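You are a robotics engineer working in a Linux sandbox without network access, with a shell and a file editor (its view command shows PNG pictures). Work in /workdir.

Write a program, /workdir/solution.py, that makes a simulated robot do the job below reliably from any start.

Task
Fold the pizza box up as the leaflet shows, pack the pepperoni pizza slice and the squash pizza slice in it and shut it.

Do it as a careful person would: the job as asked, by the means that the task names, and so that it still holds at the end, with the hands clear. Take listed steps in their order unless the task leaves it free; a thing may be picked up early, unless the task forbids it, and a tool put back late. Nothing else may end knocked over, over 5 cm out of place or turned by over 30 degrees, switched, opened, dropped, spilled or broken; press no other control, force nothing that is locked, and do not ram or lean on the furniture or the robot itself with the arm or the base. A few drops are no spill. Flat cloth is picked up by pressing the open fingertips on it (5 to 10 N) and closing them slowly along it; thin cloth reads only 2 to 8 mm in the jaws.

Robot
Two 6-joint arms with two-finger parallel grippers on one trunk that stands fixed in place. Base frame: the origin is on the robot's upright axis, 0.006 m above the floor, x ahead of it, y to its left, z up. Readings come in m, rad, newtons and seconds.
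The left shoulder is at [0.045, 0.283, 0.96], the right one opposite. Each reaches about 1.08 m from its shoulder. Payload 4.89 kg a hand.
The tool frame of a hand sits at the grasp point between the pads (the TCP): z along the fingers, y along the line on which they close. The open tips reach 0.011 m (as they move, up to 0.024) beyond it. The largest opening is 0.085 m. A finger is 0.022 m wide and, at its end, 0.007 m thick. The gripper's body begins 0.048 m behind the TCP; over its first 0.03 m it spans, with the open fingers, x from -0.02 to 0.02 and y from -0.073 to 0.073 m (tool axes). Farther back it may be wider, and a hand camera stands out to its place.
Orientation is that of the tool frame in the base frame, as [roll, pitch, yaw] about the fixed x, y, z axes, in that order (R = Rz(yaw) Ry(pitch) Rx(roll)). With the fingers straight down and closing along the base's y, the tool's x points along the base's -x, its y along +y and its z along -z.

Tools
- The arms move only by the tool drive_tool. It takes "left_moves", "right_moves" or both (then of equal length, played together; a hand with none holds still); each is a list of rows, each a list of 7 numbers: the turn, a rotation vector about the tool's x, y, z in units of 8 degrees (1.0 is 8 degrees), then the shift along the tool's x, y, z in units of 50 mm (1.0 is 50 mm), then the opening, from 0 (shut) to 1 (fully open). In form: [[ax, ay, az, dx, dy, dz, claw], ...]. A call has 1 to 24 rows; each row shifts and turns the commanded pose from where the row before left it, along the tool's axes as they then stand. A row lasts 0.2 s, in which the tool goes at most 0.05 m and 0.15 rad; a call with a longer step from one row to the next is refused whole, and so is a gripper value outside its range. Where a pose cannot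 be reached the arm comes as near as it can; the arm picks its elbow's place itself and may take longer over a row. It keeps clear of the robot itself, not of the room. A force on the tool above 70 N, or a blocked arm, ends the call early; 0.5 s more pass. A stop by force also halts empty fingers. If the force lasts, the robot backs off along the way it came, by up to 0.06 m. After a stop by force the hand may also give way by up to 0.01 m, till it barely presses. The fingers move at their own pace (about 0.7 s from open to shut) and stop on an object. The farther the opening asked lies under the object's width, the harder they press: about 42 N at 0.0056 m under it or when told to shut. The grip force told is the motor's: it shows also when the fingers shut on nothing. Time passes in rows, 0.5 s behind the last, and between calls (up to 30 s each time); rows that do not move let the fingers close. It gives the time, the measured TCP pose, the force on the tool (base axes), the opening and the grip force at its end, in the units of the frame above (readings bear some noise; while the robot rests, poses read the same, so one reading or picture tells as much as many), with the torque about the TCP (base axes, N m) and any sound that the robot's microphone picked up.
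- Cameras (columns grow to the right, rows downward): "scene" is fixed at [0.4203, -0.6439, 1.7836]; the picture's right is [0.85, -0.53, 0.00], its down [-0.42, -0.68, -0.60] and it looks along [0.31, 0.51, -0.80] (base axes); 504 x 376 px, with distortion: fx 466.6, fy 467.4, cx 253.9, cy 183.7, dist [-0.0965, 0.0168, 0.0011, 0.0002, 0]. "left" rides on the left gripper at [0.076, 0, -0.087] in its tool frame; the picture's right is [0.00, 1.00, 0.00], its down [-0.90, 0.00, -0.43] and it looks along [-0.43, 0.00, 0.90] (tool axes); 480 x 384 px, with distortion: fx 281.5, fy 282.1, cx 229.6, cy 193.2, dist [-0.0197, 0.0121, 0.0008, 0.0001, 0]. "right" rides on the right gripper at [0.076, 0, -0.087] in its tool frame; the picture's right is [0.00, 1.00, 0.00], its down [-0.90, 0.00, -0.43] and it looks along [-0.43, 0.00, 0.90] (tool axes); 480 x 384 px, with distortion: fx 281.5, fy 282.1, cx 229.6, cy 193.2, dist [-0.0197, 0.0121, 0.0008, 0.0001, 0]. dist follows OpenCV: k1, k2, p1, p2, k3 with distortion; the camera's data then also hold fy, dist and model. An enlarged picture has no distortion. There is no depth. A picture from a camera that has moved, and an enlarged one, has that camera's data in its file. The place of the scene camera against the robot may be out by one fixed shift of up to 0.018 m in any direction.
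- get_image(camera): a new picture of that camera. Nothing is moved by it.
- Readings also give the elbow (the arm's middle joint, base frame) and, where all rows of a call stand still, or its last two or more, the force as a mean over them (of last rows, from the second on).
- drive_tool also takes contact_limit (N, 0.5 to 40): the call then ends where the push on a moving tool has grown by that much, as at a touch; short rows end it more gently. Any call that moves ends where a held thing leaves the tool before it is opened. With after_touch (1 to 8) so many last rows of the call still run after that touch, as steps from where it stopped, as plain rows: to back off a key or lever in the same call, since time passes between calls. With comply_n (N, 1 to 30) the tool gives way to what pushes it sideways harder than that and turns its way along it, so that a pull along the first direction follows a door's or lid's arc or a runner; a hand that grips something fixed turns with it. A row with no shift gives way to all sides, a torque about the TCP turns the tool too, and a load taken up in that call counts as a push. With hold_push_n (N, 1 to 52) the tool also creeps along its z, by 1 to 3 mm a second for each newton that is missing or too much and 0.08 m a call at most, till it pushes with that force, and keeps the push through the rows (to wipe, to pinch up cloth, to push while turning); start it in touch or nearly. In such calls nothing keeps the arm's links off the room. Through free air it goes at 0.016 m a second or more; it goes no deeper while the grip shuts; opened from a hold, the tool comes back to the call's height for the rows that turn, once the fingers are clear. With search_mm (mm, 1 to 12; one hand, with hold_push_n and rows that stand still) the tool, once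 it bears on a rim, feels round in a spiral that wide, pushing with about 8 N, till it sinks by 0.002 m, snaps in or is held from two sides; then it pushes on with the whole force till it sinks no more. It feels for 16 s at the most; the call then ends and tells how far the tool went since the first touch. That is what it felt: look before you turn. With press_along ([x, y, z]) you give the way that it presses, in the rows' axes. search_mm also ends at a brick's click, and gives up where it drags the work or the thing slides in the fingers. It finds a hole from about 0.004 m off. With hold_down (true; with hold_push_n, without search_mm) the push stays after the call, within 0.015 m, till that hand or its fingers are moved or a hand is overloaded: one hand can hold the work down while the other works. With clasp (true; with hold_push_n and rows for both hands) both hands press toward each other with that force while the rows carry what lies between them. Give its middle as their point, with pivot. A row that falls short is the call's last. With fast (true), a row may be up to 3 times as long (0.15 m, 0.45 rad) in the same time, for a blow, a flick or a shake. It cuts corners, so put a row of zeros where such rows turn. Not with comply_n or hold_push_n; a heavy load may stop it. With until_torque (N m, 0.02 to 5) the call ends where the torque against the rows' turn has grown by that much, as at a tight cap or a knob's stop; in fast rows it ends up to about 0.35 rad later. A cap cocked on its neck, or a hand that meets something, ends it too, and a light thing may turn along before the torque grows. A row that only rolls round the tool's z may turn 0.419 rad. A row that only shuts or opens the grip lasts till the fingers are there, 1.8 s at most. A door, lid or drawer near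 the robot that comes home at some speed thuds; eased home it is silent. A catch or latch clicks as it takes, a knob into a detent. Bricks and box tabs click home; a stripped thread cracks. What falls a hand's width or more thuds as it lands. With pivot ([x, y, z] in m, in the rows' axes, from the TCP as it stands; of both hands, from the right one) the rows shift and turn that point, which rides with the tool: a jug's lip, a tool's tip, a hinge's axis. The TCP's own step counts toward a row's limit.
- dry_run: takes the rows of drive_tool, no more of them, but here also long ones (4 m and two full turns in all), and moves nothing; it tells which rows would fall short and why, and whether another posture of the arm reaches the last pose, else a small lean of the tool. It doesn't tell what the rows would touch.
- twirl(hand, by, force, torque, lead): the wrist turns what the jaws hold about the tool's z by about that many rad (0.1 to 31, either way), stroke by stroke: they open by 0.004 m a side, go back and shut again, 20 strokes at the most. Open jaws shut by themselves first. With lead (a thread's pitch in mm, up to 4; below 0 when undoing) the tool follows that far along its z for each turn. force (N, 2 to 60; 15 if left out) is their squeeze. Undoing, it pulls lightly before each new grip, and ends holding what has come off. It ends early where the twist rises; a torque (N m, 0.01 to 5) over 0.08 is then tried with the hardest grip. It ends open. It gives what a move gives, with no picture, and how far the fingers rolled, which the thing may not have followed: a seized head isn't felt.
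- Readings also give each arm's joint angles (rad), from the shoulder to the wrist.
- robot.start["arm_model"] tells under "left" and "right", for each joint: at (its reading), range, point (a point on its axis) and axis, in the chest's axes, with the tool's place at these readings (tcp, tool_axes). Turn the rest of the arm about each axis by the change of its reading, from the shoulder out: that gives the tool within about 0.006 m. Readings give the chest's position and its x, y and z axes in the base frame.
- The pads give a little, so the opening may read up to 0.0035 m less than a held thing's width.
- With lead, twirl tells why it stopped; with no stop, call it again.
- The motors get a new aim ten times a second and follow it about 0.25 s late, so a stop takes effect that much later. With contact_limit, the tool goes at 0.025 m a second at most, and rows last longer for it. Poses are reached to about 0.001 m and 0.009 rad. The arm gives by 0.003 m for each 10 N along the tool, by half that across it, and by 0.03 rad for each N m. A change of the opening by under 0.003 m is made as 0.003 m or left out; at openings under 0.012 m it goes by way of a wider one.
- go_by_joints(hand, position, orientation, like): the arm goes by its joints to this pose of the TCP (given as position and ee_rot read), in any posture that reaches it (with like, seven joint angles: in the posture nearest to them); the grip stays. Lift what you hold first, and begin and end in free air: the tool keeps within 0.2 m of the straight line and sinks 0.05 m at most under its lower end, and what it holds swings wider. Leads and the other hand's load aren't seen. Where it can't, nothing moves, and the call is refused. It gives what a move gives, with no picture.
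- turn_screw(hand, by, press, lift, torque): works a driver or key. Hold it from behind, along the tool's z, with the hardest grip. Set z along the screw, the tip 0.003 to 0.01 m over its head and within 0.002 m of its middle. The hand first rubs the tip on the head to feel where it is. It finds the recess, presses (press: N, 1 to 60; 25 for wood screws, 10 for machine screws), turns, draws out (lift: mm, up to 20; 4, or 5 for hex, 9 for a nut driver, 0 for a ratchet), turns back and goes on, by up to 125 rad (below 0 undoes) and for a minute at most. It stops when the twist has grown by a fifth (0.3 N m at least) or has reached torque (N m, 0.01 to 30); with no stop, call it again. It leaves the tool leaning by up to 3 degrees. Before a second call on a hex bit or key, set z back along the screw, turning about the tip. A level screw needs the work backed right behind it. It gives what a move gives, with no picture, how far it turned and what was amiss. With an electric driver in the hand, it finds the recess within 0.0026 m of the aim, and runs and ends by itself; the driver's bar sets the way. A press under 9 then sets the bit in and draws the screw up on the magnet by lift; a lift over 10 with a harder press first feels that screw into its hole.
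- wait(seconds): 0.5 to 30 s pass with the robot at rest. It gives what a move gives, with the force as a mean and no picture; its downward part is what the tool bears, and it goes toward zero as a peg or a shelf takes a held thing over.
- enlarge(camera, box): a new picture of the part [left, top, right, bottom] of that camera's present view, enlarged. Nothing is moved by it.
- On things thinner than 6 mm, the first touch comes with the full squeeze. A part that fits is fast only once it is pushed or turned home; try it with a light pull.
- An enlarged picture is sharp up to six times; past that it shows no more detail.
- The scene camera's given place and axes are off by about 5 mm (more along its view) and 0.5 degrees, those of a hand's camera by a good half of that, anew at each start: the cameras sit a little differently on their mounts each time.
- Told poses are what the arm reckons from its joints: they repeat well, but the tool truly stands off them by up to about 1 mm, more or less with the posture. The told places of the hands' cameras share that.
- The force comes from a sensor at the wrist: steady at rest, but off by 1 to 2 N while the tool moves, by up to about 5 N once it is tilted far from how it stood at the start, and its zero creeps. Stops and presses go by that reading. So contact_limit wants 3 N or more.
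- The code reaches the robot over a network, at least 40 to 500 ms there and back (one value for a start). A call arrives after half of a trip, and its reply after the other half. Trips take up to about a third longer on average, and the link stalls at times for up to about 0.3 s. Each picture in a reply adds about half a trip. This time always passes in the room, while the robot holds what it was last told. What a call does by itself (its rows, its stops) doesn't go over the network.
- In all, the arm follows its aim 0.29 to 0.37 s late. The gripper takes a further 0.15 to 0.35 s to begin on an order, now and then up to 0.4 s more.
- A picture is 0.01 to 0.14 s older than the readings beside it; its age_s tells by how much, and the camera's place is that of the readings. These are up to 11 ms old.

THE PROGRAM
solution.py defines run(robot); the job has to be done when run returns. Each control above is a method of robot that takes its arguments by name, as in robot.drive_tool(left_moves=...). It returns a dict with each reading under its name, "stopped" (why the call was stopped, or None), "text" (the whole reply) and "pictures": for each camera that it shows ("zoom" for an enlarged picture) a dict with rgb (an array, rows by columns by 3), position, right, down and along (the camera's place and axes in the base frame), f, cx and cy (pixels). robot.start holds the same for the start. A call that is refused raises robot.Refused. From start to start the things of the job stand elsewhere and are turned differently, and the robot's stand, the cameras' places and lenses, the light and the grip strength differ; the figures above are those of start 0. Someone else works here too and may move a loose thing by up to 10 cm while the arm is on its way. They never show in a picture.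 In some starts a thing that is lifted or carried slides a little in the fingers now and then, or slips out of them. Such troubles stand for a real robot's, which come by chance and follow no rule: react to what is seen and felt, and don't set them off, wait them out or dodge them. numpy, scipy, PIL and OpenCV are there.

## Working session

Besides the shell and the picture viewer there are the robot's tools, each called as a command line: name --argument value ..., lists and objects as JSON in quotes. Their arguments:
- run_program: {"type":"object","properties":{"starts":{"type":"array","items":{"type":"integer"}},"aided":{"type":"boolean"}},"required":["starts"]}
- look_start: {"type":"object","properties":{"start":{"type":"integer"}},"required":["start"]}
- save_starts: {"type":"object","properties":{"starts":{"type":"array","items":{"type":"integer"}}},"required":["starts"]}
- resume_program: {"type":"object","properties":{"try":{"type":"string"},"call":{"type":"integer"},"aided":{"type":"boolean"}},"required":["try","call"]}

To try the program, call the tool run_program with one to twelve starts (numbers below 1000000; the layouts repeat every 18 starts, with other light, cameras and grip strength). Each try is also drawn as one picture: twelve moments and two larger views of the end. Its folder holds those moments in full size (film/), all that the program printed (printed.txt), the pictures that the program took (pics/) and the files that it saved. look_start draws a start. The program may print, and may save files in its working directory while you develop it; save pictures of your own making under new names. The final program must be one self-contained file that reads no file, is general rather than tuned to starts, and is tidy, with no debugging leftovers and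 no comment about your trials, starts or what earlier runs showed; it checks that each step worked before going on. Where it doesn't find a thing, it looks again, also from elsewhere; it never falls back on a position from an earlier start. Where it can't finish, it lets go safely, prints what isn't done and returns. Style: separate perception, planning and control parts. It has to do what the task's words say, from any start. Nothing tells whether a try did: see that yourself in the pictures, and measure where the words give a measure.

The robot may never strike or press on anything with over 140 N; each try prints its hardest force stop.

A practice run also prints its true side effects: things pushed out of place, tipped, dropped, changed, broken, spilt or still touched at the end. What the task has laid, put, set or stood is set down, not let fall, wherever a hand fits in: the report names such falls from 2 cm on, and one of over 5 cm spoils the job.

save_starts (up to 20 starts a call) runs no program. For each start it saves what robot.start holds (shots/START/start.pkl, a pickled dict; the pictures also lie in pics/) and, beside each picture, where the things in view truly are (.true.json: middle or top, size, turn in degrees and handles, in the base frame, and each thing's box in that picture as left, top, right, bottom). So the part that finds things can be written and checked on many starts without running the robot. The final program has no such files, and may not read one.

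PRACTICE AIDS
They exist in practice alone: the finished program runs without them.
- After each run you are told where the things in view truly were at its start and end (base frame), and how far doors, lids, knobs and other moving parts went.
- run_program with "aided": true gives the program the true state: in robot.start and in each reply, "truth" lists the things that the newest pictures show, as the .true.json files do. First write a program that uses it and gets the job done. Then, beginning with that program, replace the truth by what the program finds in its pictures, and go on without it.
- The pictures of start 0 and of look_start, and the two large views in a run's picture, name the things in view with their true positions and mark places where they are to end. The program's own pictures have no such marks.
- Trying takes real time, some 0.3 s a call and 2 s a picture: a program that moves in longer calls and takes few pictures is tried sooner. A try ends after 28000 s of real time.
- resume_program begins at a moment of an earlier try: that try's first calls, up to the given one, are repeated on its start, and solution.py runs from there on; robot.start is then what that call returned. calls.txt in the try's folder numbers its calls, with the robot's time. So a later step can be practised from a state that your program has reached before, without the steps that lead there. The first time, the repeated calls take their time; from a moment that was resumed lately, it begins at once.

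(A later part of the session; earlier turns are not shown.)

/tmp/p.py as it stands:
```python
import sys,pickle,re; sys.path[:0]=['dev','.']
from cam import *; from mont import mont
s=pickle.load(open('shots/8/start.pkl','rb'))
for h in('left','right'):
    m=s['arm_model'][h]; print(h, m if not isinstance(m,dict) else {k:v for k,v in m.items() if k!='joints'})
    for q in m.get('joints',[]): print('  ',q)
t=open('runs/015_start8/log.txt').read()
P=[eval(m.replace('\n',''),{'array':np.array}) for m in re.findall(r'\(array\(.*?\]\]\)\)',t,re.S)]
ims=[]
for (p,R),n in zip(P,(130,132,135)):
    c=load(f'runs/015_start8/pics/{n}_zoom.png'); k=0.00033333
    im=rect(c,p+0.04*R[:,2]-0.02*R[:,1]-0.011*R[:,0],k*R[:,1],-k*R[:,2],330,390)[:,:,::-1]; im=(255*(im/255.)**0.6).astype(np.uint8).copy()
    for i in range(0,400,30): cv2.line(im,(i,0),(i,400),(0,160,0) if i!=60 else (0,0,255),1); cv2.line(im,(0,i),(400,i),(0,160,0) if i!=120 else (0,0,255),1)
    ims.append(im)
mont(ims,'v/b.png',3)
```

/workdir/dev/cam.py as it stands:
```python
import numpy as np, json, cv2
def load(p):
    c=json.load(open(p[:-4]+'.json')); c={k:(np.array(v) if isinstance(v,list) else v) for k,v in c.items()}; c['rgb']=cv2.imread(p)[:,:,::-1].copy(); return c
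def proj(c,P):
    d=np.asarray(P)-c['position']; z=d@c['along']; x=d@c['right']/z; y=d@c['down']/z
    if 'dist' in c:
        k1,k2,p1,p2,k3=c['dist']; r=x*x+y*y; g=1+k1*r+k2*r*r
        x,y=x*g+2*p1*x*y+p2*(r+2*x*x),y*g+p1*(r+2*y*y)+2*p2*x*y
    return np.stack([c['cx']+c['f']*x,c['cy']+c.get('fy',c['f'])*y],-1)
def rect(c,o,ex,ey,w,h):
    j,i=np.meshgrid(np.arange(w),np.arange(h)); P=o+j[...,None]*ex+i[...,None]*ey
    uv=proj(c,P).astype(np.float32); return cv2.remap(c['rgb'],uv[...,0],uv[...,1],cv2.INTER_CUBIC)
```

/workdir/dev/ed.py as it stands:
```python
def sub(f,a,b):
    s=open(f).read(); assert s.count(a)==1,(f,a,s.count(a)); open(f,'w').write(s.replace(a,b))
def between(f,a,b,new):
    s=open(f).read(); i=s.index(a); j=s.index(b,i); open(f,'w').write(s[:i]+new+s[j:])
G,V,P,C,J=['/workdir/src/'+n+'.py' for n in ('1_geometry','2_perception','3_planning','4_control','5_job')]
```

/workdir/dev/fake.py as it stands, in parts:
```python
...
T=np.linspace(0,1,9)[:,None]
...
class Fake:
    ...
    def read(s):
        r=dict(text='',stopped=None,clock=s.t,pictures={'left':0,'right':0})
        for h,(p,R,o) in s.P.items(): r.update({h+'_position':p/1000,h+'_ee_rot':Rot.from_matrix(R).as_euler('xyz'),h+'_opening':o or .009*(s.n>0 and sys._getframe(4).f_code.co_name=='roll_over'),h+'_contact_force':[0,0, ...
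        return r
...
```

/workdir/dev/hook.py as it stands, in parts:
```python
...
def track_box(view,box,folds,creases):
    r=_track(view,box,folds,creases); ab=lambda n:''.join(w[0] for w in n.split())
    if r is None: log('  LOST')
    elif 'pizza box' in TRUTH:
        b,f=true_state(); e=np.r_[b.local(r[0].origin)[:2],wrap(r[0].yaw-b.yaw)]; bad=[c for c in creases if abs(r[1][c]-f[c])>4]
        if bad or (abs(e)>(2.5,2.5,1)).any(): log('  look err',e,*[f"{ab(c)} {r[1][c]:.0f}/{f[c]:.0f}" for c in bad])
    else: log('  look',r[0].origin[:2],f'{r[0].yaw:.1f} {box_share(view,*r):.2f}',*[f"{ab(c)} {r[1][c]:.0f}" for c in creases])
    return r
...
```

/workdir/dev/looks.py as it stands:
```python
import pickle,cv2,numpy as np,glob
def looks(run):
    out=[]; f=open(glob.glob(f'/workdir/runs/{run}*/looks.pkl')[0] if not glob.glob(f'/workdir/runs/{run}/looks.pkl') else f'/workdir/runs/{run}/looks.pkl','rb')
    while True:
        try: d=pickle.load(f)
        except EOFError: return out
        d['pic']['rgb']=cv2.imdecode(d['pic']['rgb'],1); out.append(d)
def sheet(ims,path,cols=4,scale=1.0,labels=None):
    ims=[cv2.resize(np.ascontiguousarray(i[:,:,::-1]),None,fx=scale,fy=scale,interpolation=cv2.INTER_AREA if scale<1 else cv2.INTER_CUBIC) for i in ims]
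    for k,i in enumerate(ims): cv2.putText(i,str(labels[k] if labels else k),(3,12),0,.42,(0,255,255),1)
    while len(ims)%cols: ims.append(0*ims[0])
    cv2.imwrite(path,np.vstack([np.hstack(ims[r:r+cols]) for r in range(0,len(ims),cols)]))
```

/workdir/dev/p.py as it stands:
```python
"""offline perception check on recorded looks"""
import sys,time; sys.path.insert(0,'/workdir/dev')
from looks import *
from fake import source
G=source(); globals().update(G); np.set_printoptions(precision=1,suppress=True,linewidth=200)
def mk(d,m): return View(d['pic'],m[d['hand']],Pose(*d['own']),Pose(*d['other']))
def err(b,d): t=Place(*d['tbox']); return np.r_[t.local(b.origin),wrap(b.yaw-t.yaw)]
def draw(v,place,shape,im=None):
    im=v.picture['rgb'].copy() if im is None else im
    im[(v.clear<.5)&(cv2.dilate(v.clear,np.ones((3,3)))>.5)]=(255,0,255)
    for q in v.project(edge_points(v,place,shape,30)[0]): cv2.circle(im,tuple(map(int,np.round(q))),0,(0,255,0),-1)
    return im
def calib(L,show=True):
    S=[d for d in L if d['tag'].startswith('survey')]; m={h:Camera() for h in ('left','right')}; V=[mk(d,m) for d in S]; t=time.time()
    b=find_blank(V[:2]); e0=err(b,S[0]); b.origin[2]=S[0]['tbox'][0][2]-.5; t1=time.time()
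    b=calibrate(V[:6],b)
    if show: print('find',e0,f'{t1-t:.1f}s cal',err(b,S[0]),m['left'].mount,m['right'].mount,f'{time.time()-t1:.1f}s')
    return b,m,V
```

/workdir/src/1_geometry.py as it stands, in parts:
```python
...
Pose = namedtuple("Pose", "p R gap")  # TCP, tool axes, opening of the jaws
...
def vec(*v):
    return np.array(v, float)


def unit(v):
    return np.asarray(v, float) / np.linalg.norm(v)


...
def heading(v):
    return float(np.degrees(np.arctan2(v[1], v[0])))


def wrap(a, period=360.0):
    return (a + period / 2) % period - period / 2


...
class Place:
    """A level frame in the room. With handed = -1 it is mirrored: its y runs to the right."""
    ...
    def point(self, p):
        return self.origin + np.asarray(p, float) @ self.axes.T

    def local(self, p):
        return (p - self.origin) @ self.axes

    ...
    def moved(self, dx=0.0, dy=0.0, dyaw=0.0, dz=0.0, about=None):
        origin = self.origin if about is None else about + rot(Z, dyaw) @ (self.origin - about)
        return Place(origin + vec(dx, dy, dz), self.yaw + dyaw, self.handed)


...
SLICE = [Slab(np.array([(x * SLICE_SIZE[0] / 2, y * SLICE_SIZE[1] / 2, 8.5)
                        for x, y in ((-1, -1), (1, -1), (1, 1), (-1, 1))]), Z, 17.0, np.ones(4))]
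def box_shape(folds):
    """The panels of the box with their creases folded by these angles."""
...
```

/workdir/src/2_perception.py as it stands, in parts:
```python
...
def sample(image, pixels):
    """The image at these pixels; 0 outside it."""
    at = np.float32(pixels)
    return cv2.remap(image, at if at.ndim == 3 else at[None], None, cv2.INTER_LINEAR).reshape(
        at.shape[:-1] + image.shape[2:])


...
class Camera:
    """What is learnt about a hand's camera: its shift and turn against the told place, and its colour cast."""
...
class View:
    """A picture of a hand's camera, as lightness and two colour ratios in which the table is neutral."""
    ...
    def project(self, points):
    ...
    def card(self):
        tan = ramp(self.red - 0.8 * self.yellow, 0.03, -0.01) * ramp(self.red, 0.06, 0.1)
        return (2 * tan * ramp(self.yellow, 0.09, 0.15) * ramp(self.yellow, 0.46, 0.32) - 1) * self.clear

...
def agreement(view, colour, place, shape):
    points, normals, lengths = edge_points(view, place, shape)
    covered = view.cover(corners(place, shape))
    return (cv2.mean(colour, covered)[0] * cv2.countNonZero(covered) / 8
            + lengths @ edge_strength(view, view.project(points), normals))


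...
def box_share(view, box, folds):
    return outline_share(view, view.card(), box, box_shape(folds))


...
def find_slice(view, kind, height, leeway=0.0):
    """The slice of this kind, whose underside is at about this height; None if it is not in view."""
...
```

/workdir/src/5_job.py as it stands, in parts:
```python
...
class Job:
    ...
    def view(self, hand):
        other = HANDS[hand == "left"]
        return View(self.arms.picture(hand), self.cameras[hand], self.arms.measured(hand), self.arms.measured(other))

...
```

run_program --starts '[17,24,1,2]' --aided true

```text
start 17: the program ran to its end; ended at 636 s after 279 calls; force stops 0; side effects: none; picture: runs/042_start17/film.png
truly, at the start (base frame, m): pizza box middle [0.77, 0.101, 0.744], turned -152.0 degrees; pepperoni pizza slice middle [0.788, -0.427, 0.762], turned 52.0 degrees; pizza box inside top [0.77, 0.1, 0.745], turned -152.0 degrees; squash pizza slice middle [0.713, -0.361, 0.762], turned 45.0 degrees; pizza box right front ear middle [0.617, 0.153, 0.744], turned to -0.0 degrees (shut 90.0, open 0.0); pizza box inner wall middle [0.69, 0.252, 0.744], turned to 0.0 degrees (shut 90.0, open 0.0); pizza box wall top middle [0.703, 0.228, 0.744], turned to -0.0 degrees (shut 90.0, open 0.0); pizza box front wall middle [0.715, 0.204, 0.744], turned to -0.0 degrees (shut 90.0, open 0.0); pizza box right side middle [0.672, 0.05, 0.744], turned to 0.0 degrees (shut 90.0, open 0.0); serving board middle [0.75, -0.394, 0.747], turned 48.0 degrees; pizza box left front ear middle [0.812, 0.257, 0.744], turned to -0.0 degrees (shut 90.0, open 0.0); pizza box right back ear middle [0.726, -0.052, 0.744], turned to 0.0 degrees (shut 90.0, open 0.0); pizza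 box right lid wing middle [0.788, -0.148, 0.744], turned to 0.0 degrees (shut 90.0, open 0.0); pizza box left side middle [0.867, 0.153, 0.744], turned to 0.0 degrees (shut 90.0, open 0.0); pizza box back wall middle [0.824, -0.001, 0.744], turned to -0.0 degrees (shut 90.0, open 0.0)
truly, at the end (base frame, m): pizza box middle [0.675, 0.103, 0.744], turned -179.0 degrees; pizza box lid middle [0.675, 0.096, 0.795], turned to 90.6 degrees (shut 90.0, open 0.0); pizza box wall top middle [0.673, 0.191, 0.792], turned to 93.9 degrees (shut 90.0, open 0.0); pizza box lid flap middle [0.673, 0.183, 0.778], turned to 88.7 degrees (shut 90.0, open 0.0); pizza box right lid wing middle [0.594, 0.098, 0.776], turned to 94.7 degrees (shut 90.0, open 0.0); pizza box left lid wing middle [0.755, 0.101, 0.776], turned to 94.6 degrees (shut 90.0, open 0.0); pizza box right side middle [0.589, 0.102, 0.768], turned to 91.6 degrees (shut 90.0, open 0.0); pizza box inner wall middle [0.673, 0.187, 0.768], turned to 85.2 degrees (shut 90.0, open 0.0); pizza box left side middle [0.76, 0.104, 0.768], turned to 91.5 degrees (shut 90.0, open 0.0); pizza box back wall middle [0.676, 0.01, 0.768], turned to 87.4 degrees (shut 90.0, open 0.0); pizza box front wall middle [0.673, 0.195, 0.768], turned to 89.4 degrees (shut 90.0, open 0.0); serving board middle [0.751, -0.394, 0.747], turned 48.0 degrees
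truly, parts that move: pizza box right front ear turns from 90 (shut) to 0 (open) degrees: -0 at the start, -73.2 to 148.1 on the way, 89.6 at the end; pizza box inner wall turns from 90 (shut) to 0 (open) degrees: 0 at the start, -5.9 to 108.9 on the way, 85.2 at the end; pizza box wall top turns from 90 (shut) to 0 (open) degrees: -0 at the start, -7.6 to 97.7 on the way, 93.9 at the end; pizza box front wall turns from 90 (shut) to 0 (open) degrees: -0 at the start, -0 to 90.6 on the way, 89.4 at the end; pizza box right side turns from 90 (shut) to 0 (open) degrees: 0 at the start, 0 to 159.2 on the way, 91.6 at the end; pizza box left front ear turns from 90 (shut) to 0 (open) degrees: -0 at the start, -73.5 to 148.2 on the way, 89.6 at the end; pizza box right back ear turns from 90 (shut) to 0 (open) degrees: 0 at the start, -73.1 to 171.3 on the way, 92.6 at the end; pizza box right lid wing turns from 90 (shut) to 0 (open) degrees: 0 at the start, 0 to 161.3 on the way, 94.7 at the end
The box is folded, packed and shut.

start 24: the program ran to its end; ended at 845 s after 350 calls; force stops 0; side effects: none; picture: runs/042_start24/film.png
truly, at the start (base frame, m): pizza box middle [0.752, 0.1, 0.751], turned -1.0 degrees; pepperoni pizza slice middle [0.839, -0.316, 0.77], turned 46.0 degrees; pizza box inside top [0.752, 0.102, 0.753], turned -1.0 degrees; squash pizza slice middle [0.771, -0.242, 0.77], turned 39.0 degrees; pizza box left side middle [0.641, 0.102, 0.751], turned to 0.0 degrees (shut 90.0, open 0.0); pizza box left back ear middle [0.643, 0.217, 0.751], turned to 0.0 degrees (shut 90.0, open 0.0); pizza box left front ear middle [0.64, -0.016, 0.751], turned to -0.0 degrees (shut 90.0, open 0.0); pizza box back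 wall middle [0.753, 0.216, 0.751], turned to -0.0 degrees (shut 90.0, open 0.0); pizza box front wall middle [0.75, -0.015, 0.751], turned to -0.0 degrees (shut 90.0, open 0.0); pizza box left lid wing middle [0.654, 0.331, 0.751], turned to 0.0 degrees (shut 90.0, open 0.0); pizza box wall top middle [0.75, -0.043, 0.751], turned to -0.0 degrees (shut 90.0, open 0.0); pizza box inner wall middle [0.749, -0.07, 0.751], turned to 0.0 degrees (shut 90.0, open 0.0); pizza box lid middle [0.755, 0.327, 0.751], turned to 0.0 degrees (shut 90.0, open 0.0); pizza box right side middle [0.862, 0.099, 0.751], turned to 0.0 degrees (shut 90.0, open 0.0); pizza box right back ear middle [0.864, 0.214, 0.751], turned to 0.0 degrees (shut 90.0, open 0.0); pizza box right front ear middle [0.861, -0.019, 0.751], turned to -0.0 degrees (shut 90.0, open 0.0)
truly, at the end (base frame, m): pizza box middle [0.609, 0.083, 0.751], turned 3.0 degrees; pepperoni pizza slice middle [0.644, 0.103, 0.763], turned 93.0 degrees; pizza box inside top [0.609, 0.085, 0.753], turned 3.0 degrees; squash pizza slice middle [0.771, -0.242, 0.77], turned 39.0 degrees; pizza box lid flap middle [0.597, 0.369, 0.866], turned to 77.3 degrees (shut 90.0, open 0.0); pizza box left lid wing middle [0.52, 0.286, 0.831], turned to 95.2 degrees (shut 90.0, open 0.0); pizza box wall top middle [0.613, -0.005, 0.799], turned to 93.4 degrees (shut 90.0, open 0.0); pizza box lid middle [0.6, 0.294, 0.813], turned to -11.6 degrees (shut 90.0, open 0.0); pizza box front wall middle [0.614, -0.009, 0.776], turned to 89.4 degrees (shut 90.0, open 0.0); pizza box inner wall middle [0.613, -0.001, 0.775], turned to 85.7 degrees (shut 90.0, open 0.0); pizza box right lid wing middle [0.681, 0.293, 0.831], turned to 94.7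 degrees (shut 90.0, open 0.0); pizza box left side middle [0.524, 0.079, 0.776], turned to 91.5 degrees (shut 90.0, open 0.0); pizza box right side middle [0.695, 0.087, 0.776], turned to 91.0 degrees (shut 90.0, open 0.0); pizza box back wall middle [0.605, 0.194, 0.765], turned to 34.7 degrees (shut 90.0, open 0.0); pizza box left back ear middle [0.547, 0.164, 0.775], turned to 99.8 degrees (shut 90.0, open 0.0); serving board middle [0.805, -0.279, 0.755], turned 42.0 degrees
truly, parts that move: pizza box left side turns from 90 (shut) to 0 (open) degrees: 0 at the start, 0 to 157.7 on the way, 91.5 at the end; pizza box left back ear turns from 90 (shut) to 0 (open) degrees: 0 at the start, -68.4 to 169.8 on the way, 99.8 at the end; pizza box left front ear turns from 90 (shut) to 0 (open) degrees: -0 at the start, -68.4 to 147.3 on the way, 89.6 at the end; pizza box back wall turns from 90 (shut) to 0 (open) degrees: -0 at the start, -0 to 88.9 on the way, 34.7 at the end; pizza box front wall turns from 90 (shut) to 0 (open) degrees: -0 at the start, -0 to 90.6 on the way, 89.4 at the end; pizza box left lid wing turns from 90 (shut) to 0 (open) degrees: 0 at the start, 0 to 161.2 on the way, 95.2 at the end; pizza box wall top turns from 90 (shut) to 0 (open) degrees: -0 at the start, -4.2 to 97.7 on the way, 93.4 at the end; pizza box inner wall turns from 90 (shut) to 0 (open) degrees: 0 at the start, -3.2 to 108.9 on the way, 85.7 at the end
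Gave up because the pepperoni slice does not lie in its place. Not done: pack the pepperoni slice; pack the squash slice; shut the lid; push the box back onto the table.

start 1: the program ran to its end; ended at 614 s after 277 calls; force stops 0; side effects: none; picture: runs/042_start1/film.png
truly, at the start (base frame, m): pizza box middle [0.854, -0.034, 0.749], turned 30.0 degrees; pepperoni pizza slice middle [0.896, -0.441, 0.767], turned -7.0 degrees; pizza box inside top [0.853, -0.033, 0.75], turned 30.0 degrees; squash pizza slice middle [0.915, -0.342, 0.767], turned -14.0 degrees; pizza box left lid wing middle [0.651, 0.114, 0.749], turned to 0.0 degrees (shut 90.0, open 0.0); pizza box left back ear middle [0.7, 0.01, 0.749], turned to 0.0 degrees (shut 90.0, open 0.0); pizza box lid middle [0.74, 0.161, 0.749], turned to -0.0 degrees (shut 90.0, open 0.0); pizza box lid flap middle [0.687, 0.253, 0.749], turned to 0.0 degrees (shut 90.0, open 0.0); pizza box back wall middle [0.796, 0.066, 0.749], turned to -0.0 degrees (shut 90.0, open 0.0); pizza box left side middle [0.758, -0.09, 0.749], turned to 0.0 degrees (shut 90.0, open 0.0); pizza box right lid wing middle [0.826, 0.215, 0.749], turned to 0.0 degrees (shut 90.0, open 0.0)
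truly, at the end (base frame, m): pizza box middle [0.733, -0.003, 0.749], turned -7.0 degrees; pepperoni pizza slice middle [0.769, 0.006, 0.76], turned 83.0 degrees; pizza box inside top [0.733, -0.001, 0.75], turned -7.0 degrees; squash pizza slice middle [0.915, -0.342, 0.767], turned -14.0 degrees; pizza box lid flap middle [0.769, 0.282, 0.863], turned to 76.1 degrees (shut 90.0, open 0.0); pizza box left lid wing middle [0.679, 0.212, 0.828], turned to 96.3 degrees (shut 90.0, open 0.0); pizza box wall top middle [0.722, -0.091, 0.797], turned to 91.4 degrees (shut 90.0, open 0.0); pizza box lid middle [0.759, 0.206, 0.81], turned to -10.7 degrees (shut 90.0, open 0.0); pizza box front wall middle [0.722, -0.094, 0.773], turned to 89.4 degrees (shut 90.0, open 0.0); pizza box inner wall middle [0.723, -0.087, 0.773], turned to 87.7 degrees (shut 90.0, open 0.0); pizza box right lid wing middle [0.839, 0.192, 0.828], turned to 94.2 degrees (shut 90.0, open 0.0); pizza box left side middle [0.648, 0.008, 0.773], turned to 91.5 degrees (shut 90.0, open 0.0); pizza box right side middle [0.818, -0.014, 0.773], turned to 91.1 degrees (shut 90.0, open 0.0); pizza box back wall middle [0.747, 0.108, 0.762], turned to 34.0 degrees (shut 90.0, open 0.0); pizza box left back ear middle [0.685, 0.09, 0.772], turned to 94.5 degrees (shut 90.0, open 0.0); pizza box right back ear middle [0.802, 0.074, 0.772], turned to 96.0 degrees (shut 90.0, open 0.0)
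truly, parts that move: pizza box left lid wing turns from 90 (shut) to 0 (open) degrees: 0 at the start, 0 to 163.8 on the way, 96.3 at the end; pizza box left back ear turns from 90 (shut) to 0 (open) degrees: 0 at the start, -71 to 163.1 on the way, 94.5 at the end; pizza box lid turns from 90 (shut) to 0 (open) degrees: -0 at the start, -25 to -0 on the way, -10.7 at the end; pizza box lid flap turns from 90 (shut) to 0 (open) degrees: 0 at the start, 0 to 133.1 on the way, 76.1 at the end; pizza box back wall turns from 90 (shut) to 0 (open) degrees: -0 at the start, -0 to 88.7 on the way, 34 at the end; pizza box left side turns from 90 (shut) to 0 (open) degrees: 0 at the start, 0 to 158.5 on the way, 91.5 at the end; pizza box right lid wing turns from 90 (shut) to 0 (open) degrees: 0 at the start, 0 to 160.8 on the way, 94.2 at the end; pizza box left front ear turns from 90 (shut) to 0 (open) degrees: -0 at the start, -71 to 146.8 on the way, 89.6 at the end
Gave up because the pepperoni slice does not lie in its place. Not done: pack the pepperoni slice; pack the squash slice; shut the lid; push the box back onto the table.

start 2: the program ran to its end; ended at 701 s after 269 calls; force stops 0; side effects: none; picture: runs/042_start2/film.png
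truly, at the start (base frame, m): pizza box middle [0.754, -0.165, 0.744], turned 10.0 degrees; pepperoni pizza slice middle [0.842, -0.444, 0.762], turned 175.0 degrees; pizza box inside top [0.753, -0.163, 0.745], turned 10.0 degrees; squash pizza slice middle [0.826, -0.542, 0.762], turned 168.0 degrees; pizza box left lid wing middle [0.616, 0.045, 0.744], turned to 0.0 degrees (shut 90.0, open 0.0); pizza box lid middle [0.716, 0.059, 0.744], turned to 0.0 degrees (shut 90.0, open 0.0); pizza box lid flap middle [0.698, 0.163, 0.744], turned to 0.0 degrees (shut 90.0, open 0.0); pizza box left back ear middle [0.625, -0.069, 0.744], turned to 0.0 degrees (shut 90.0, open 0.0); pizza box back wall middle [0.734, -0.05, 0.744], turned to -0.0 degrees (shut 90.0, open 0.0); pizza box right lid wing middle [0.815, 0.078, 0.744], turned to 0.0 degrees (shut 90.0, open 0.0); pizza box right back ear middle [0.843, -0.033, 0.744], turned to 0.0 degrees (shut 90.0, open 0.0); pizza box left side middle [0.644, -0.183, 0.744], turned to 0.0 degrees (shut 90.0, open 0.0); pizza box right side middle [0.863, -0.146, 0.744], turned to 0.0 degrees (shut 90.0, open 0.0); pizza box left front ear middle [0.664, -0.299, 0.744], turned to -0.0 degrees (shut 90.0, open 0.0); pizza box front wall middle [0.773, -0.279, 0.744], turned to -0.0 degrees (shut 90.0, open 0.0)
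truly, at the end (base frame, m): pizza box middle [0.609, -0.099, 0.744], turned -4.0 degrees; pepperoni pizza slice middle [0.646, -0.085, 0.755], turned -95.0 degrees; pizza box inside top [0.609, -0.097, 0.745], turned -4.0 degrees; squash pizza slice middle [0.826, -0.542, 0.762], turned 168.0 degrees; pizza box lid flap middle [0.629, 0.184, 0.863], turned to 77.6 degrees (shut 90.0, open 0.0); pizza box left lid wing middle [0.544, 0.111, 0.825], turned to 95.5 degrees (shut 90.0, open 0.0); pizza box wall top middle [0.602, -0.187, 0.792], turned to 91.8 degrees (shut 90.0, open 0.0); pizza box lid middle [0.624, 0.111, 0.807], turned to -8.9 degrees (shut 90.0, open 0.0); pizza box front wall middle [0.602, -0.19, 0.768], turned to 89.4 degrees (shut 90.0, open 0.0); pizza box inner wall middle [0.602, -0.183, 0.768], turned to 87.3 degrees (shut 90.0, open 0.0); pizza box right lid wing middle [0.704, 0.1, 0.825], turned to 95.5 degrees (shut 90.0, open 0.0); pizza box left side middle [0.523, -0.093, 0.768], turned to 91.5 degrees (shut 90.0, open 0.0); pizza box right side middle [0.694, -0.105, 0.768], turned to 91.4 degrees (shut 90.0, open 0.0); pizza box back wall middle [0.617, 0.012, 0.757], turned to 33.9 degrees (shut 90.0, open 0.0); pizza box left back ear middle [0.556, -0.011, 0.767], turned to 99.6 degrees (shut 90.0, open 0.0); pizza box right back ear middle [0.674, -0.016, 0.767], turned to 92.6 degrees (shut 90.0, open 0.0)
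truly, parts that move: pizza box left lid wing turns from 90 (shut) to 0 (open) degrees: 0 at the start, 0 to 161.4 on the way, 95.5 at the end; pizza box lid turns from 90 (shut) to 0 (open) degrees: 0 at the start, -21.2 to 0 on the way, -8.9 at the end; pizza box lid flap turns from 90 (shut) to 0 (open) degrees: 0 at the start, 0 to 134.3 on the way, 77.6 at the end; pizza box left back ear turns from 90 (shut) to 0 (open) degrees: 0 at the start, -69.8 to 168.4 on the way, 99.6 at the end; pizza box back wall turns from 90 (shut) to 0 (open) degrees: -0 at the start, -0 to 85.6 on the way, 33.9 at the end; pizza box right lid wing turns from 90 (shut) to 0 (open) degrees: 0 at the start, 0 to 161.6 on the way, 95.5 at the end; pizza box right back ear turns from 90 (shut) to 0 (open) degrees: 0 at the start, -70.4 to 159.4 on the way, 92.6 at the end; pizza box left side turns from 90 (shut) to 0 (open) degrees: 0 at the start, 0 to 158.1 on the way, 91.5 at the end
Gave up because the pepperoni slice does not lie in its place. Not done: pack the pepperoni slice; pack the squash slice; shut the lid; push the box back onto the table.
```

```bash
cd /workdir; python3 dev/sum.py 042
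```

```text
042_start1 3:RS94,LS93,mv6,0,-2 4:RB96,LB95,mv2,0,-3 5:RF84,LF85 (click, click) 6:WT91 7:mv-6,4,-1 8:RW94,LW96 9:FL76 10:BW34,LD-10 (11:left-tool) (11:left-tool) (11:left-tool) 
   [11] TROUBLE the pepperoni slice does not lie in its place 
   [11] TROUBLE the pepperoni slice does not lie in its place 
   [11] TROUBLE the pepperoni slice does not lie in its place err [1.7, 5.2, 0.4]
042_start17 3:RS94,LS94 4:RB101,LB93 5:RF85,LF85 (click, click) 6:WT94 8:RW95,LW95 9:FL76 10:BW34,LD-9 (12:left-tool) (12:left-tool) 13:BW88,LD90,FL90 err [3.1, 2.6, 0.8]
042_start2 3:RS94,LS94 4:RB93,LB100 5:RF85,LF87 (click, click) 6:WT92 7:mv-6,3,-1 8:RW96,LW96 9:FL78 10:BW34,LD-9 (11:left-tool) 
   [11] TROUBLE the pepperoni slice is not between the fingers (11:left-tool) 
   [11] TROUBLE the pepperoni slice does not lie in its place 
   [11] TROUBLE the pepperoni slice does not lie in its place err [4.1, 1.4, 0.7]
042_start24 3:RS94,LS93 4:RB93,LB100 5:RF85,LF85 
   [6] TROUBLE the inner wall does not come down (6:left-tool) 
   [6] TROUBLE the inner wall does not come down (6:left-tool) (click, click) 6:WT93 8:RW95,LW95 9:FL77 10:BW35,LD-12 (11:left-tool) (11:left-tool) (11:left-tool) (11:left-tool) (11:left-tool) 
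   [11] TROUBLE the pepperoni slice does not lie in its place (11:left-tool) 
   [11] TROUBLE the pepperoni slice does not lie in its place (11:left-tool) 
   [11] TROUBLE the pepperoni slice does not lie in its place err [3.0, 3.2, 0.5]
```

```bash
cd /workdir; awk '/== 6/,/== 7/' runs/042_start24/log.txt | cut -c1-130 | head -42;  awk '/== 11/,0' runs/042_start2/log.txt | grep -v "look err" | cut -c1-110 | head -30; python3 - <<'P'
exec(open('/workdir/dev/p.py').read())
ims=[];lab=[]
for r in ('042_start2','042_start24'):
    L=[d for d in looks(r) if 'in_hand' in d['tag']][:4]
    for d in L:
        cam=Camera(); cam.mount,cam.cast=d['mount'],d['cast']; v=View(d['pic'],cam,Pose(*d['own']),Pose(*d['other']))
        t=d['slices']['pepperoni']; T=Place(1000*vec(*t['centre'][:2],t['centre'][2]-.0095),t['yaw']); s=find_slice(v,'pepperoni',T.origin[2])
        print(d['n'],d['tag'],t['tilt'],s and (T.local(s.origin).round(1),round(wrap(s.yaw-T.yaw,180),1)), T.local(d['own'][0]).round(1))
        ims.append(draw(v,s or T,SLICE)); lab.append(d['n'])
sheet(ims,'v/a.png',4,.8,lab)
P
```

```text
== 6 roll the front wall over the ears call 104 t 272.8
107 swing_by_rim LF89 RF89 FW86 WT-4 IW-3 R[-2,-5,-2]
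109 raise_end_wall LF85 RF85 FW45 WT0 IW0
111 straighten_sid LS92 LF88
113 straighten_sid RS92 RF88
115 roll_over LF90 RF90 FW91 WT44 IW13
116 roll_over WT65
117 roll_over WT69 IW33
118 roll_over WT72 IW44
119 roll_over FW87 WT88
120 roll_over WT97 IW46 grip 34.3/1.6
121 roll_over IW54
122 roll_over IW61 R[-2,2,11] grip 23.5/16.5
123 roll_over R[-3,9,12] grip 23.1/16.2
124 roll_over IW64 R[-2,13,9] grip 23.1/16.0
125 roll_over WT92 IW69 R[0,10,4] grip 22.4/18.0
126 roll_over WT81 IW86 piz[611,81,751,5,0] R[1,6,-3] grip 18.4/14.2
127 roll_over R[-5,2,14] grip 18.0/13.8
128 roll_over IW75
129 roll_over LF88 RF88 FW52 WT56 IW46
TROUBLE the inner wall does not come down
139 hold L[2,-2,19]
  look err [1.  0.6 0. ] fw 75/52
147 roll_over FW72 WT66 IW42
148 roll_over FW82
149 roll_over IW47
150 roll_over FW80 WT70 IW51
151 roll_over WT64 IW63 R[-1,0,6] grip 62.9/1.9
152 roll_over FW84 IW68 R[1,1,5]
153 roll_over FW88 WT73 IW66 R[-1,-1,4] grip 62.9/2.2
154 roll_over WT76 R[2,-2,4] grip 66.6/2.7
155 roll_over R[3,3,3] grip 66.6/2.9
156 roll_over IW68 R[1,6,0] grip 67.7/2.9
157 roll_over IW72 R[-1,1,4] grip 63.9/1.7
158 roll_over IW69
159 roll_over WT79 IW71 R[0,1,6]
160 roll_over R[0,1,4] grip 64.3/2.6
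161 roll_over FW52 WT56 IW46 >>stopped in row 2 (right hand): the held thing left the tool; the commanded pose is now the measured
TROUBLE the inner wall does not come down
172 hold L[-1,0,19]
  look err [0.6 0.2 0.1] fw 76/52
180 roll_over FW73 WT64
== 11 pack the pepperoni slice call 186 t 538.7
196 take >>stopped in row 19 (right hand): the force on the tool changed by as much as was asked; the commande
201 take >>stopped in row 2 (right hand): the held thing left the tool; the commanded pose is now the measured
203 take grip 47.5/3.2
204 carry pep[842,-444,769,175,0] grip 47.5/2.3
TROUBLE the pepperoni slice is not between the fingers
206 withdraw pep[842,-444,762,175,0]
221 take >>stopped in row 21 (right hand): the force on the tool changed by as much as was asked; the commande
226 take grip 52.7/4.4 >>stopped in row 2 (right hand): the held thing left the tool; the commanded pose is no
228 take grip 48.1/2.3
229 carry pep[842,-445,770,175,0] grip 48.1/2.5
231 carry pep[642,-99,802,-95,0] grip 48.1/2.1
232 carry pep[643,-99,790,-95,0] grip 48.1/2.4
234 carry pep[644,-86,755,-95,0] grip 48.1/2.9
TROUBLE the pepperoni slice does not lie in its place
258 take grip 47.5/2.6
259 carry pep[645,-86,762,-95,0] grip 47.5/2.3
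261 carry pep[644,-99,789,-95,0] grip 47.5/2.2
263 carry pep[645,-85,755,-95,0] grip 47.5/3.7
264 carry piz[609,-99,744,-4,0]
TROUBLE the pepperoni slice does not lie in its place
198 pack/take/in_hand 0 (array([ 2.6, -1.2,  0. ]), np.float64(-0.4)) [ 1.5 -0.6 25.2]
205 pack/carry/in_hand 0 (array([18.,  7.,  0.]), np.float64(10.0)) [ 1.7 -0.6 26.1]
223 pack/take/in_hand 0 (array([ 2.6, -1.2,  0. ]), np.float64(-0.4)) [ 1.4  0.2 24.4]
230 pack/carry/in_hand 0 (array([17.3,  3.6,  0. ]), np.float64(13.0)) [ 1.6 -0.9 24.5]
265 pack/take/in_hand 0 (array([0.1, 1. , 0. ]), np.float64(0.0)) [-0.   1.2 23.9]
276 pack/carry/in_hand 0 (array([-0.5,  4.3,  0. ]), np.float64(1.6)) [ 0.6 -0.5 24.4]
279 pack/carry/in_hand 0 (array([-16.5,  -2.9,   0. ]), np.float64(0.0)) [ 0.8 -0.5 24.7]
302 pack/take/in_hand 0 (array([2.2, 1.1, 0. ]), np.float64(0.8)) [-0.2 -0.4 25. ]
```

View /workdir/v/a.png

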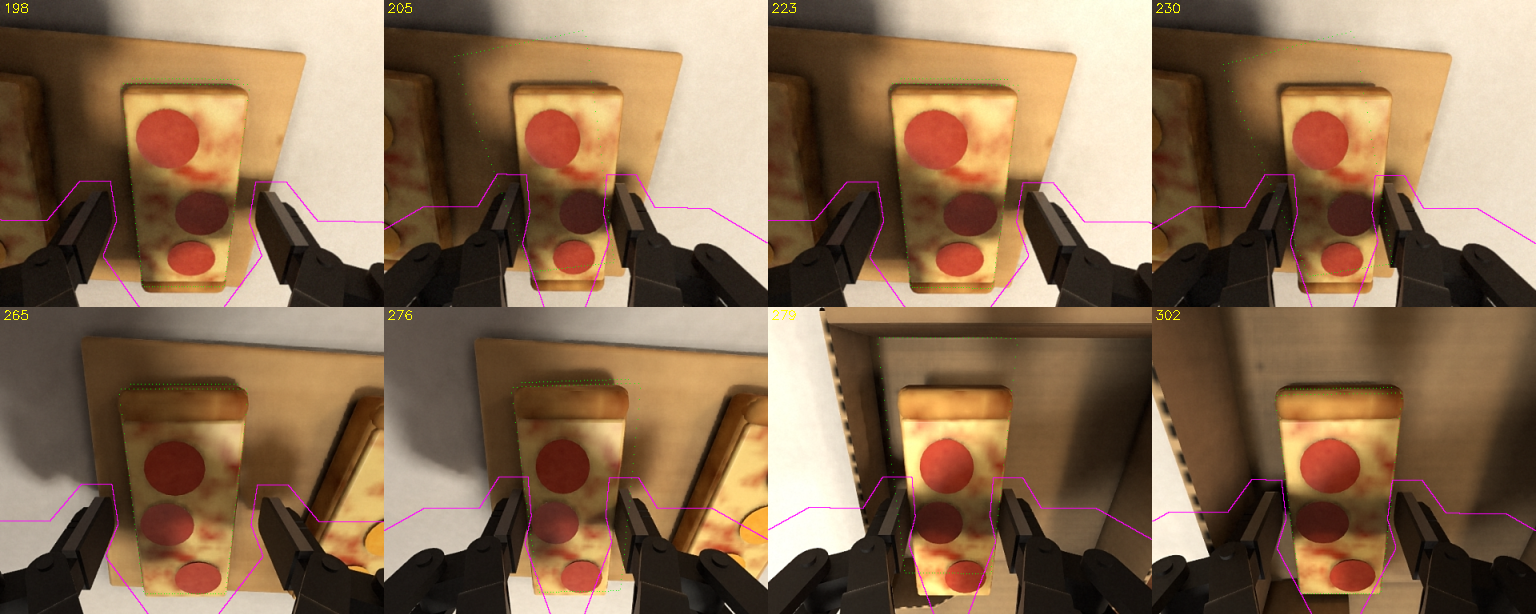

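```bash
cd /workdir && for r in 1 2 17; do echo $r; awk '/== 6/,/== 7/' runs/042_start$r/log.txt | cut -c1-100 | grep roll_over | tail -7; done; echo 24;  awk '/== 6/,/== 7/' runs/042_start24/log.txt | cut -c1-100 | tail -20
```

```text
1
118 roll_over IW62 R[0,6,10] grip 22.8/19.3
119 roll_over R[2,13,10] grip 22.8/19.1
120 roll_over WT94 IW66 piz[737,-4,749,-4,0] R[2,15,8] grip 22.4/23.1
121 roll_over IW68 R[2,13,2] grip 22.1/21.9
122 roll_over FW90 WT71 IW109 grip 9.6/21.7
123 roll_over R[-3,-1,16] grip 9.6/22.0
124 roll_over WT78 IW101
2
120 roll_over FW88 WT92 IW40
121 roll_over WT98 IW47
122 roll_over IW54
123 roll_over WT93 IW68 R[0,6,7] grip 23.6/25.9
124 roll_over FW90 WT71 IW109 R[-1,-4,8] grip 9.2/28.0
125 roll_over R[-1,1,9] grip 9.2/28.2
126 roll_over WT77 IW102
17
123 roll_over FW88 WT97
124 roll_over IW56
125 roll_over WT94 IW66 L[-2,-6,9] grip 24.1/20.5
126 roll_over WT81 IW85 L[0,-7,7] grip 19.6/19.3
127 roll_over FW90 WT71 IW109 L[-3,1,8] grip 9.5/18.2
128 roll_over L[0,0,10] grip 9.5/17.7
129 roll_over WT76 IW102
24
161 roll_over FW52 WT56 IW46 >>stopped in row 2 (right hand): the held thing left the tool; the comm
TROUBLE the inner wall does not come down
172 hold L[-1,0,19]
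  look err [0.6 0.2 0.1] fw 76/52
180 roll_over FW73 WT64
181 roll_over FW84
182 roll_over IW48
183 roll_over FW80 WT71 IW52
184 roll_over WT64 IW64 R[-1,-1,6] grip 63.2/1.7
185 roll_over FW84 IW70 R[0,1,5] grip 63.2/1.9
186 roll_over FW88 WT74 IW66 grip 63.6/2.2
187 roll_over IW68 R[2,-3,4] grip 68.7/3.7
188 roll_over WT77 grip 68.3/2.4
189 roll_over R[1,5,2] grip 68.3/2.7
190 roll_over >>stopped in row 4 (right hand): the held thing left the tool; the commanded pose is n
191 roll_over FW90 WT71 IW109 R[0,-2,4] grip 9.2/19.6
192 roll_over R[-4,-4,13] grip 9.2/19.7
193 roll_over WT77 IW102
196 seat_tabs WT93 IW86 R[-7,-1,33] >>heard: click, click
== 7 fold up the far wing call 201 t 508.9
```

```bash
cd /workdir && python3 - <<'P'
import sys; sys.path.insert(0,'dev')
from ed import *
open(V,'a').write('''

def topping(view, place):
    """The pattern of colours on a slice that lies at this place, as a unit vector."""
    x, y = np.meshgrid(np.arange(-56, 57, 1.5), np.arange(-15, 16, 1.5))
    top = place.point(np.stack([x, y, 0 * x + SLICE[0].thickness], -1))
    patch = cv2.GaussianBlur(sample(cv2.merge([view.red, view.yellow]), view.project(top)), (0, 0), 1.5)
    return unit((patch - patch.mean((0, 1))).ravel())


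def find_held(view, pattern, expected):
    """A slice with this pattern that may have slid along between the fingers; None if it is gone."""
    places = [Place(expected.point(slid * X), expected.yaw) for slid in range(-30, 31)]
    best = max(places, key=lambda place: pattern @ topping(view, place))
    return best if pattern @ topping(view, best) > 0.6 else None
''')
P
python3 - <<'P'
exec(open('/workdir/dev/p.py').read())
def vw(d):
    cam=Camera(); cam.mount,cam.cast=d['mount'],d['cast']; return View(d['pic'],cam,Pose(*d['own']),Pose(*d['other']))
for r in ('042_start2','042_start24','042_start17','042_start1','038_start6','038_start16'):
    out=[]
    for d in looks(r):
        if d['tag'] in('pack/take/in_hand','pack/take'):
            k=min(d['slices'],key=lambda k:np.linalg.norm(1000*np.array(d['slices'][k]['centre'])-d['own'][0])); t=d['slices'][k]
            v=vw(d); s=find_slice(v,k,1000*t['centre'][2]-9.5); pat=topping(v,s); g=Pose(*d['own']); 
            sg=np.sign(s.axes[:,0]@g.R[:,0]); off=(s.origin-g.p)@g.R[:,0]; dz=s.origin[2]-g.p[2]
            out.append(k[:3])
        elif d['tag'].startswith('pack/carry'):
            v=vw(d); h=Pose(*d['own']); res=[]
            for fall in (0,10,35):
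                e=Place(h.p+off*h.R[:,0]+(dz-fall)*Z,heading(sg*h.R[:,0]))
                c,sl=max((pat@topping(v,Place(e.point(x*X),e.yaw)),x) for x in range(-30,31)); res.append(f'{c:.2f}@{sl}')
            out.append('/'.join(res))
    print(r,*out)
P
```

```text
042_start2 pep 0.98@-1/0.85@7/0.43@6 pep 0.99@0/0.83@8/0.44@7 0.89@0/0.75@9/0.44@6 pep 0.99@0/0.88@-9/0.49@-30 0.98@1/0.88@-9/0.50@-30
042_start24 pep 0.98@-1/0.93@6/0.58@22 0.85@-1/0.82@6/0.50@22 pep 0.87@6/0.98@-2/0.65@-17 0.86@7/0.98@-1/0.66@-16 pep 0.98@0/0.92@-7/0.52@-23 0.98@1/0.92@-7/0.52@-23
042_start17 pep 0.95@0/0.89@7/0.63@23 0.88@0/0.82@7/0.55@23 squ 0.93@0/0.85@7/0.55@23 0.79@0/0.69@7/0.39@25
042_start1 pep 0.99@1/0.90@8/0.51@25 0.97@1/0.89@8/0.52@25 pep 0.98@1/0.91@8/0.53@25 0.97@1/0.91@8/0.53@24 pep 0.99@1/0.91@8/0.53@25 0.98@0/0.91@8/0.54@24
038_start6 pep 0.93@0/0.85@7/0.55@25 squ 0.87@-1/0.80@6/0.53@22
038_start16 pep 0.92@3/0.87@12/0.39@30 squ 0.84@5/0.76@17/0.41@30
```

```bash
cd /workdir && awk '/== 11/,0' runs/042_start24/log.txt | grep -v "look err" | cut -c1-100 | head -24; sed -n 300,316p runs/042_start24/calls.txt | tr '\n' ';'
```

```text
== 11 pack the pepperoni slice call 253 t 668.8
263 take >>stopped in row 20 (right hand): the force on the tool changed by as much as was asked; th
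268 take >>stopped in row 2 (right hand): the held thing left the tool; the commanded pose is now th
270 take grip 49.3/5.4 >>stopped in row 2 (right hand): the held thing left the tool; the commanded 
271 take grip 50.0/3.8 >>stopped in row 2 (right hand): the held thing left the tool; the commanded 
272 take grip 48.3/4.1 >>stopped in row 2 (right hand): the held thing left the tool; the commanded 
273 take grip 50.0/3.9 >>stopped in row 2 (right hand): the held thing left the tool; the commanded 
274 take grip 47.9/2.5
275 carry pep[838,-316,778,46,0] grip 47.9/2.5
277 carry pep[641,86,822,92,0] grip 47.9/2.6
278 carry pep[641,85,798,92,0] grip 47.9/2.3
280 carry pep[641,102,763,92,0] grip 47.9/2.1
TROUBLE the pepperoni slice does not lie in its place
306 take piz[607,83,751,3,0] >>stopped in row 2 (right hand): the held thing left the tool; the comm
307 take grip 49.0/1.9
308 carry grip 49.0/1.9
310 carry pep[642,85,789,92,0]
312 carry pep[642,100,763,92,0] grip 48.3/3.1
TROUBLE the pepperoni slice does not lie in its place
337 take grip 50.7/1.6
338 take grip 47.9/2.5
339 carry pep[642,99,770,92,0] grip 47.6/1.7
341 carry pep[643,85,797,93,0] grip 47.6/1.9
343 carry pep[643,103,763,93,0] grip 47.9/2.4 >>stopped in row 12 (right hand): the held thing left 
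300 754.4 s drive_tool;301 757.1 s drive_tool;302 757.4 s get_image;303 759.3 s drive_tool;304 761.3 s drive_tool;305 763.2 s drive_tool;306 765.2 s drive_tool;307 767.5 s drive_tool;308 769.6 s drive_tool;309 769.9 s get_image;310 772.3 s drive_tool;311 772.7 s get_image;312 776.7 s drive_tool;313 778.4 s drive_tool;314 780.3 s drive_tool;315 784.4 s drive_tool;316 784.7 s get_image;
```

```bash
cd /workdir && python3 - <<'P'
exec(open('/workdir/dev/p.py').read())
open('dev/p.py','a').write('''
def vw(d):
    cam=Camera(); cam.mount,cam.cast=d['mount'],d['cast']; return View(d['pic'],cam,Pose(*d['own']),Pose(*d['other']))
''')
exec(open('/workdir/dev/p.py').read())
ims=[]
for r in ('042_start2','042_start24','042_start17','042_start1','038_start6','038_start16'):
    out=[]
    for d in looks(r):
        if d['tag'].startswith('slide_to_edge/push'):
            v=vw(d); b=Place(*d['box']); out.append('/'.join(f"{box_share(v,b.moved(*m),d['folds']):.2f}" for m in ((0,0),(25,0),(-25,0),(0,25),(0,-25))))
            if len(ims)<2: ims.append(draw(v,b,box_shape(d['folds'])))
    print(r,*out)
L=looks('042_start17')[-2:]
for d in L:
    v=vw(d); b=Place(*d['box']); res=track_box(v,b,d['folds'],('lid',)); print(d['tag'],res and (res[1]['lid'],res[1]['back wall'],box_share(v,*res)))
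    print([round(agreement(v,v.card(),res[0] if res else b,box_shape({**d['tfolds'],'lid':a}))) for a in range(78,100,2)])
    ims.append(draw(v,b,box_shape(d['tfolds'])))
sheet(ims,'v/a.png',4,.9)
P
```

```text
042_start2 0.74/0.32/0.26/0.18/0.16 0.84/0.01/0.13/0.52/0.41
042_start24 0.69/0.30/0.09/0.28/0.27 0.80/0.35/0.16/0.45/0.38
042_start17 0.80/0.42/0.42/0.00/0.02 0.67/0.00/0.00/0.50/0.48
042_start1 0.79/0.00/0.00/0.24/0.47 0.79/0.00/0.01/0.51/0.51
038_start6 0.42/0.32/0.03/0.33/0.20 0.69/0.35/0.04/0.44/0.21
038_start16 0.67/0.00/0.00/0.29/0.36 0.84/0.39/0.34/0.00/0.21
push_back (np.float64(92.0), np.float64(85.6), np.float32(0.84716344))
[1514, 1644, 1672, 1700, 1724, 1770, 1858, 1852, 1810, 1814, 1813]
push_back/push_back/lid_slope/look (np.float64(104.0), np.float64(85.6), np.float32(0.94758517))
[1637, 1670, 1711, 1744, 1793, 1873, 1909, 1904, 1876, 1848, 1841]
```

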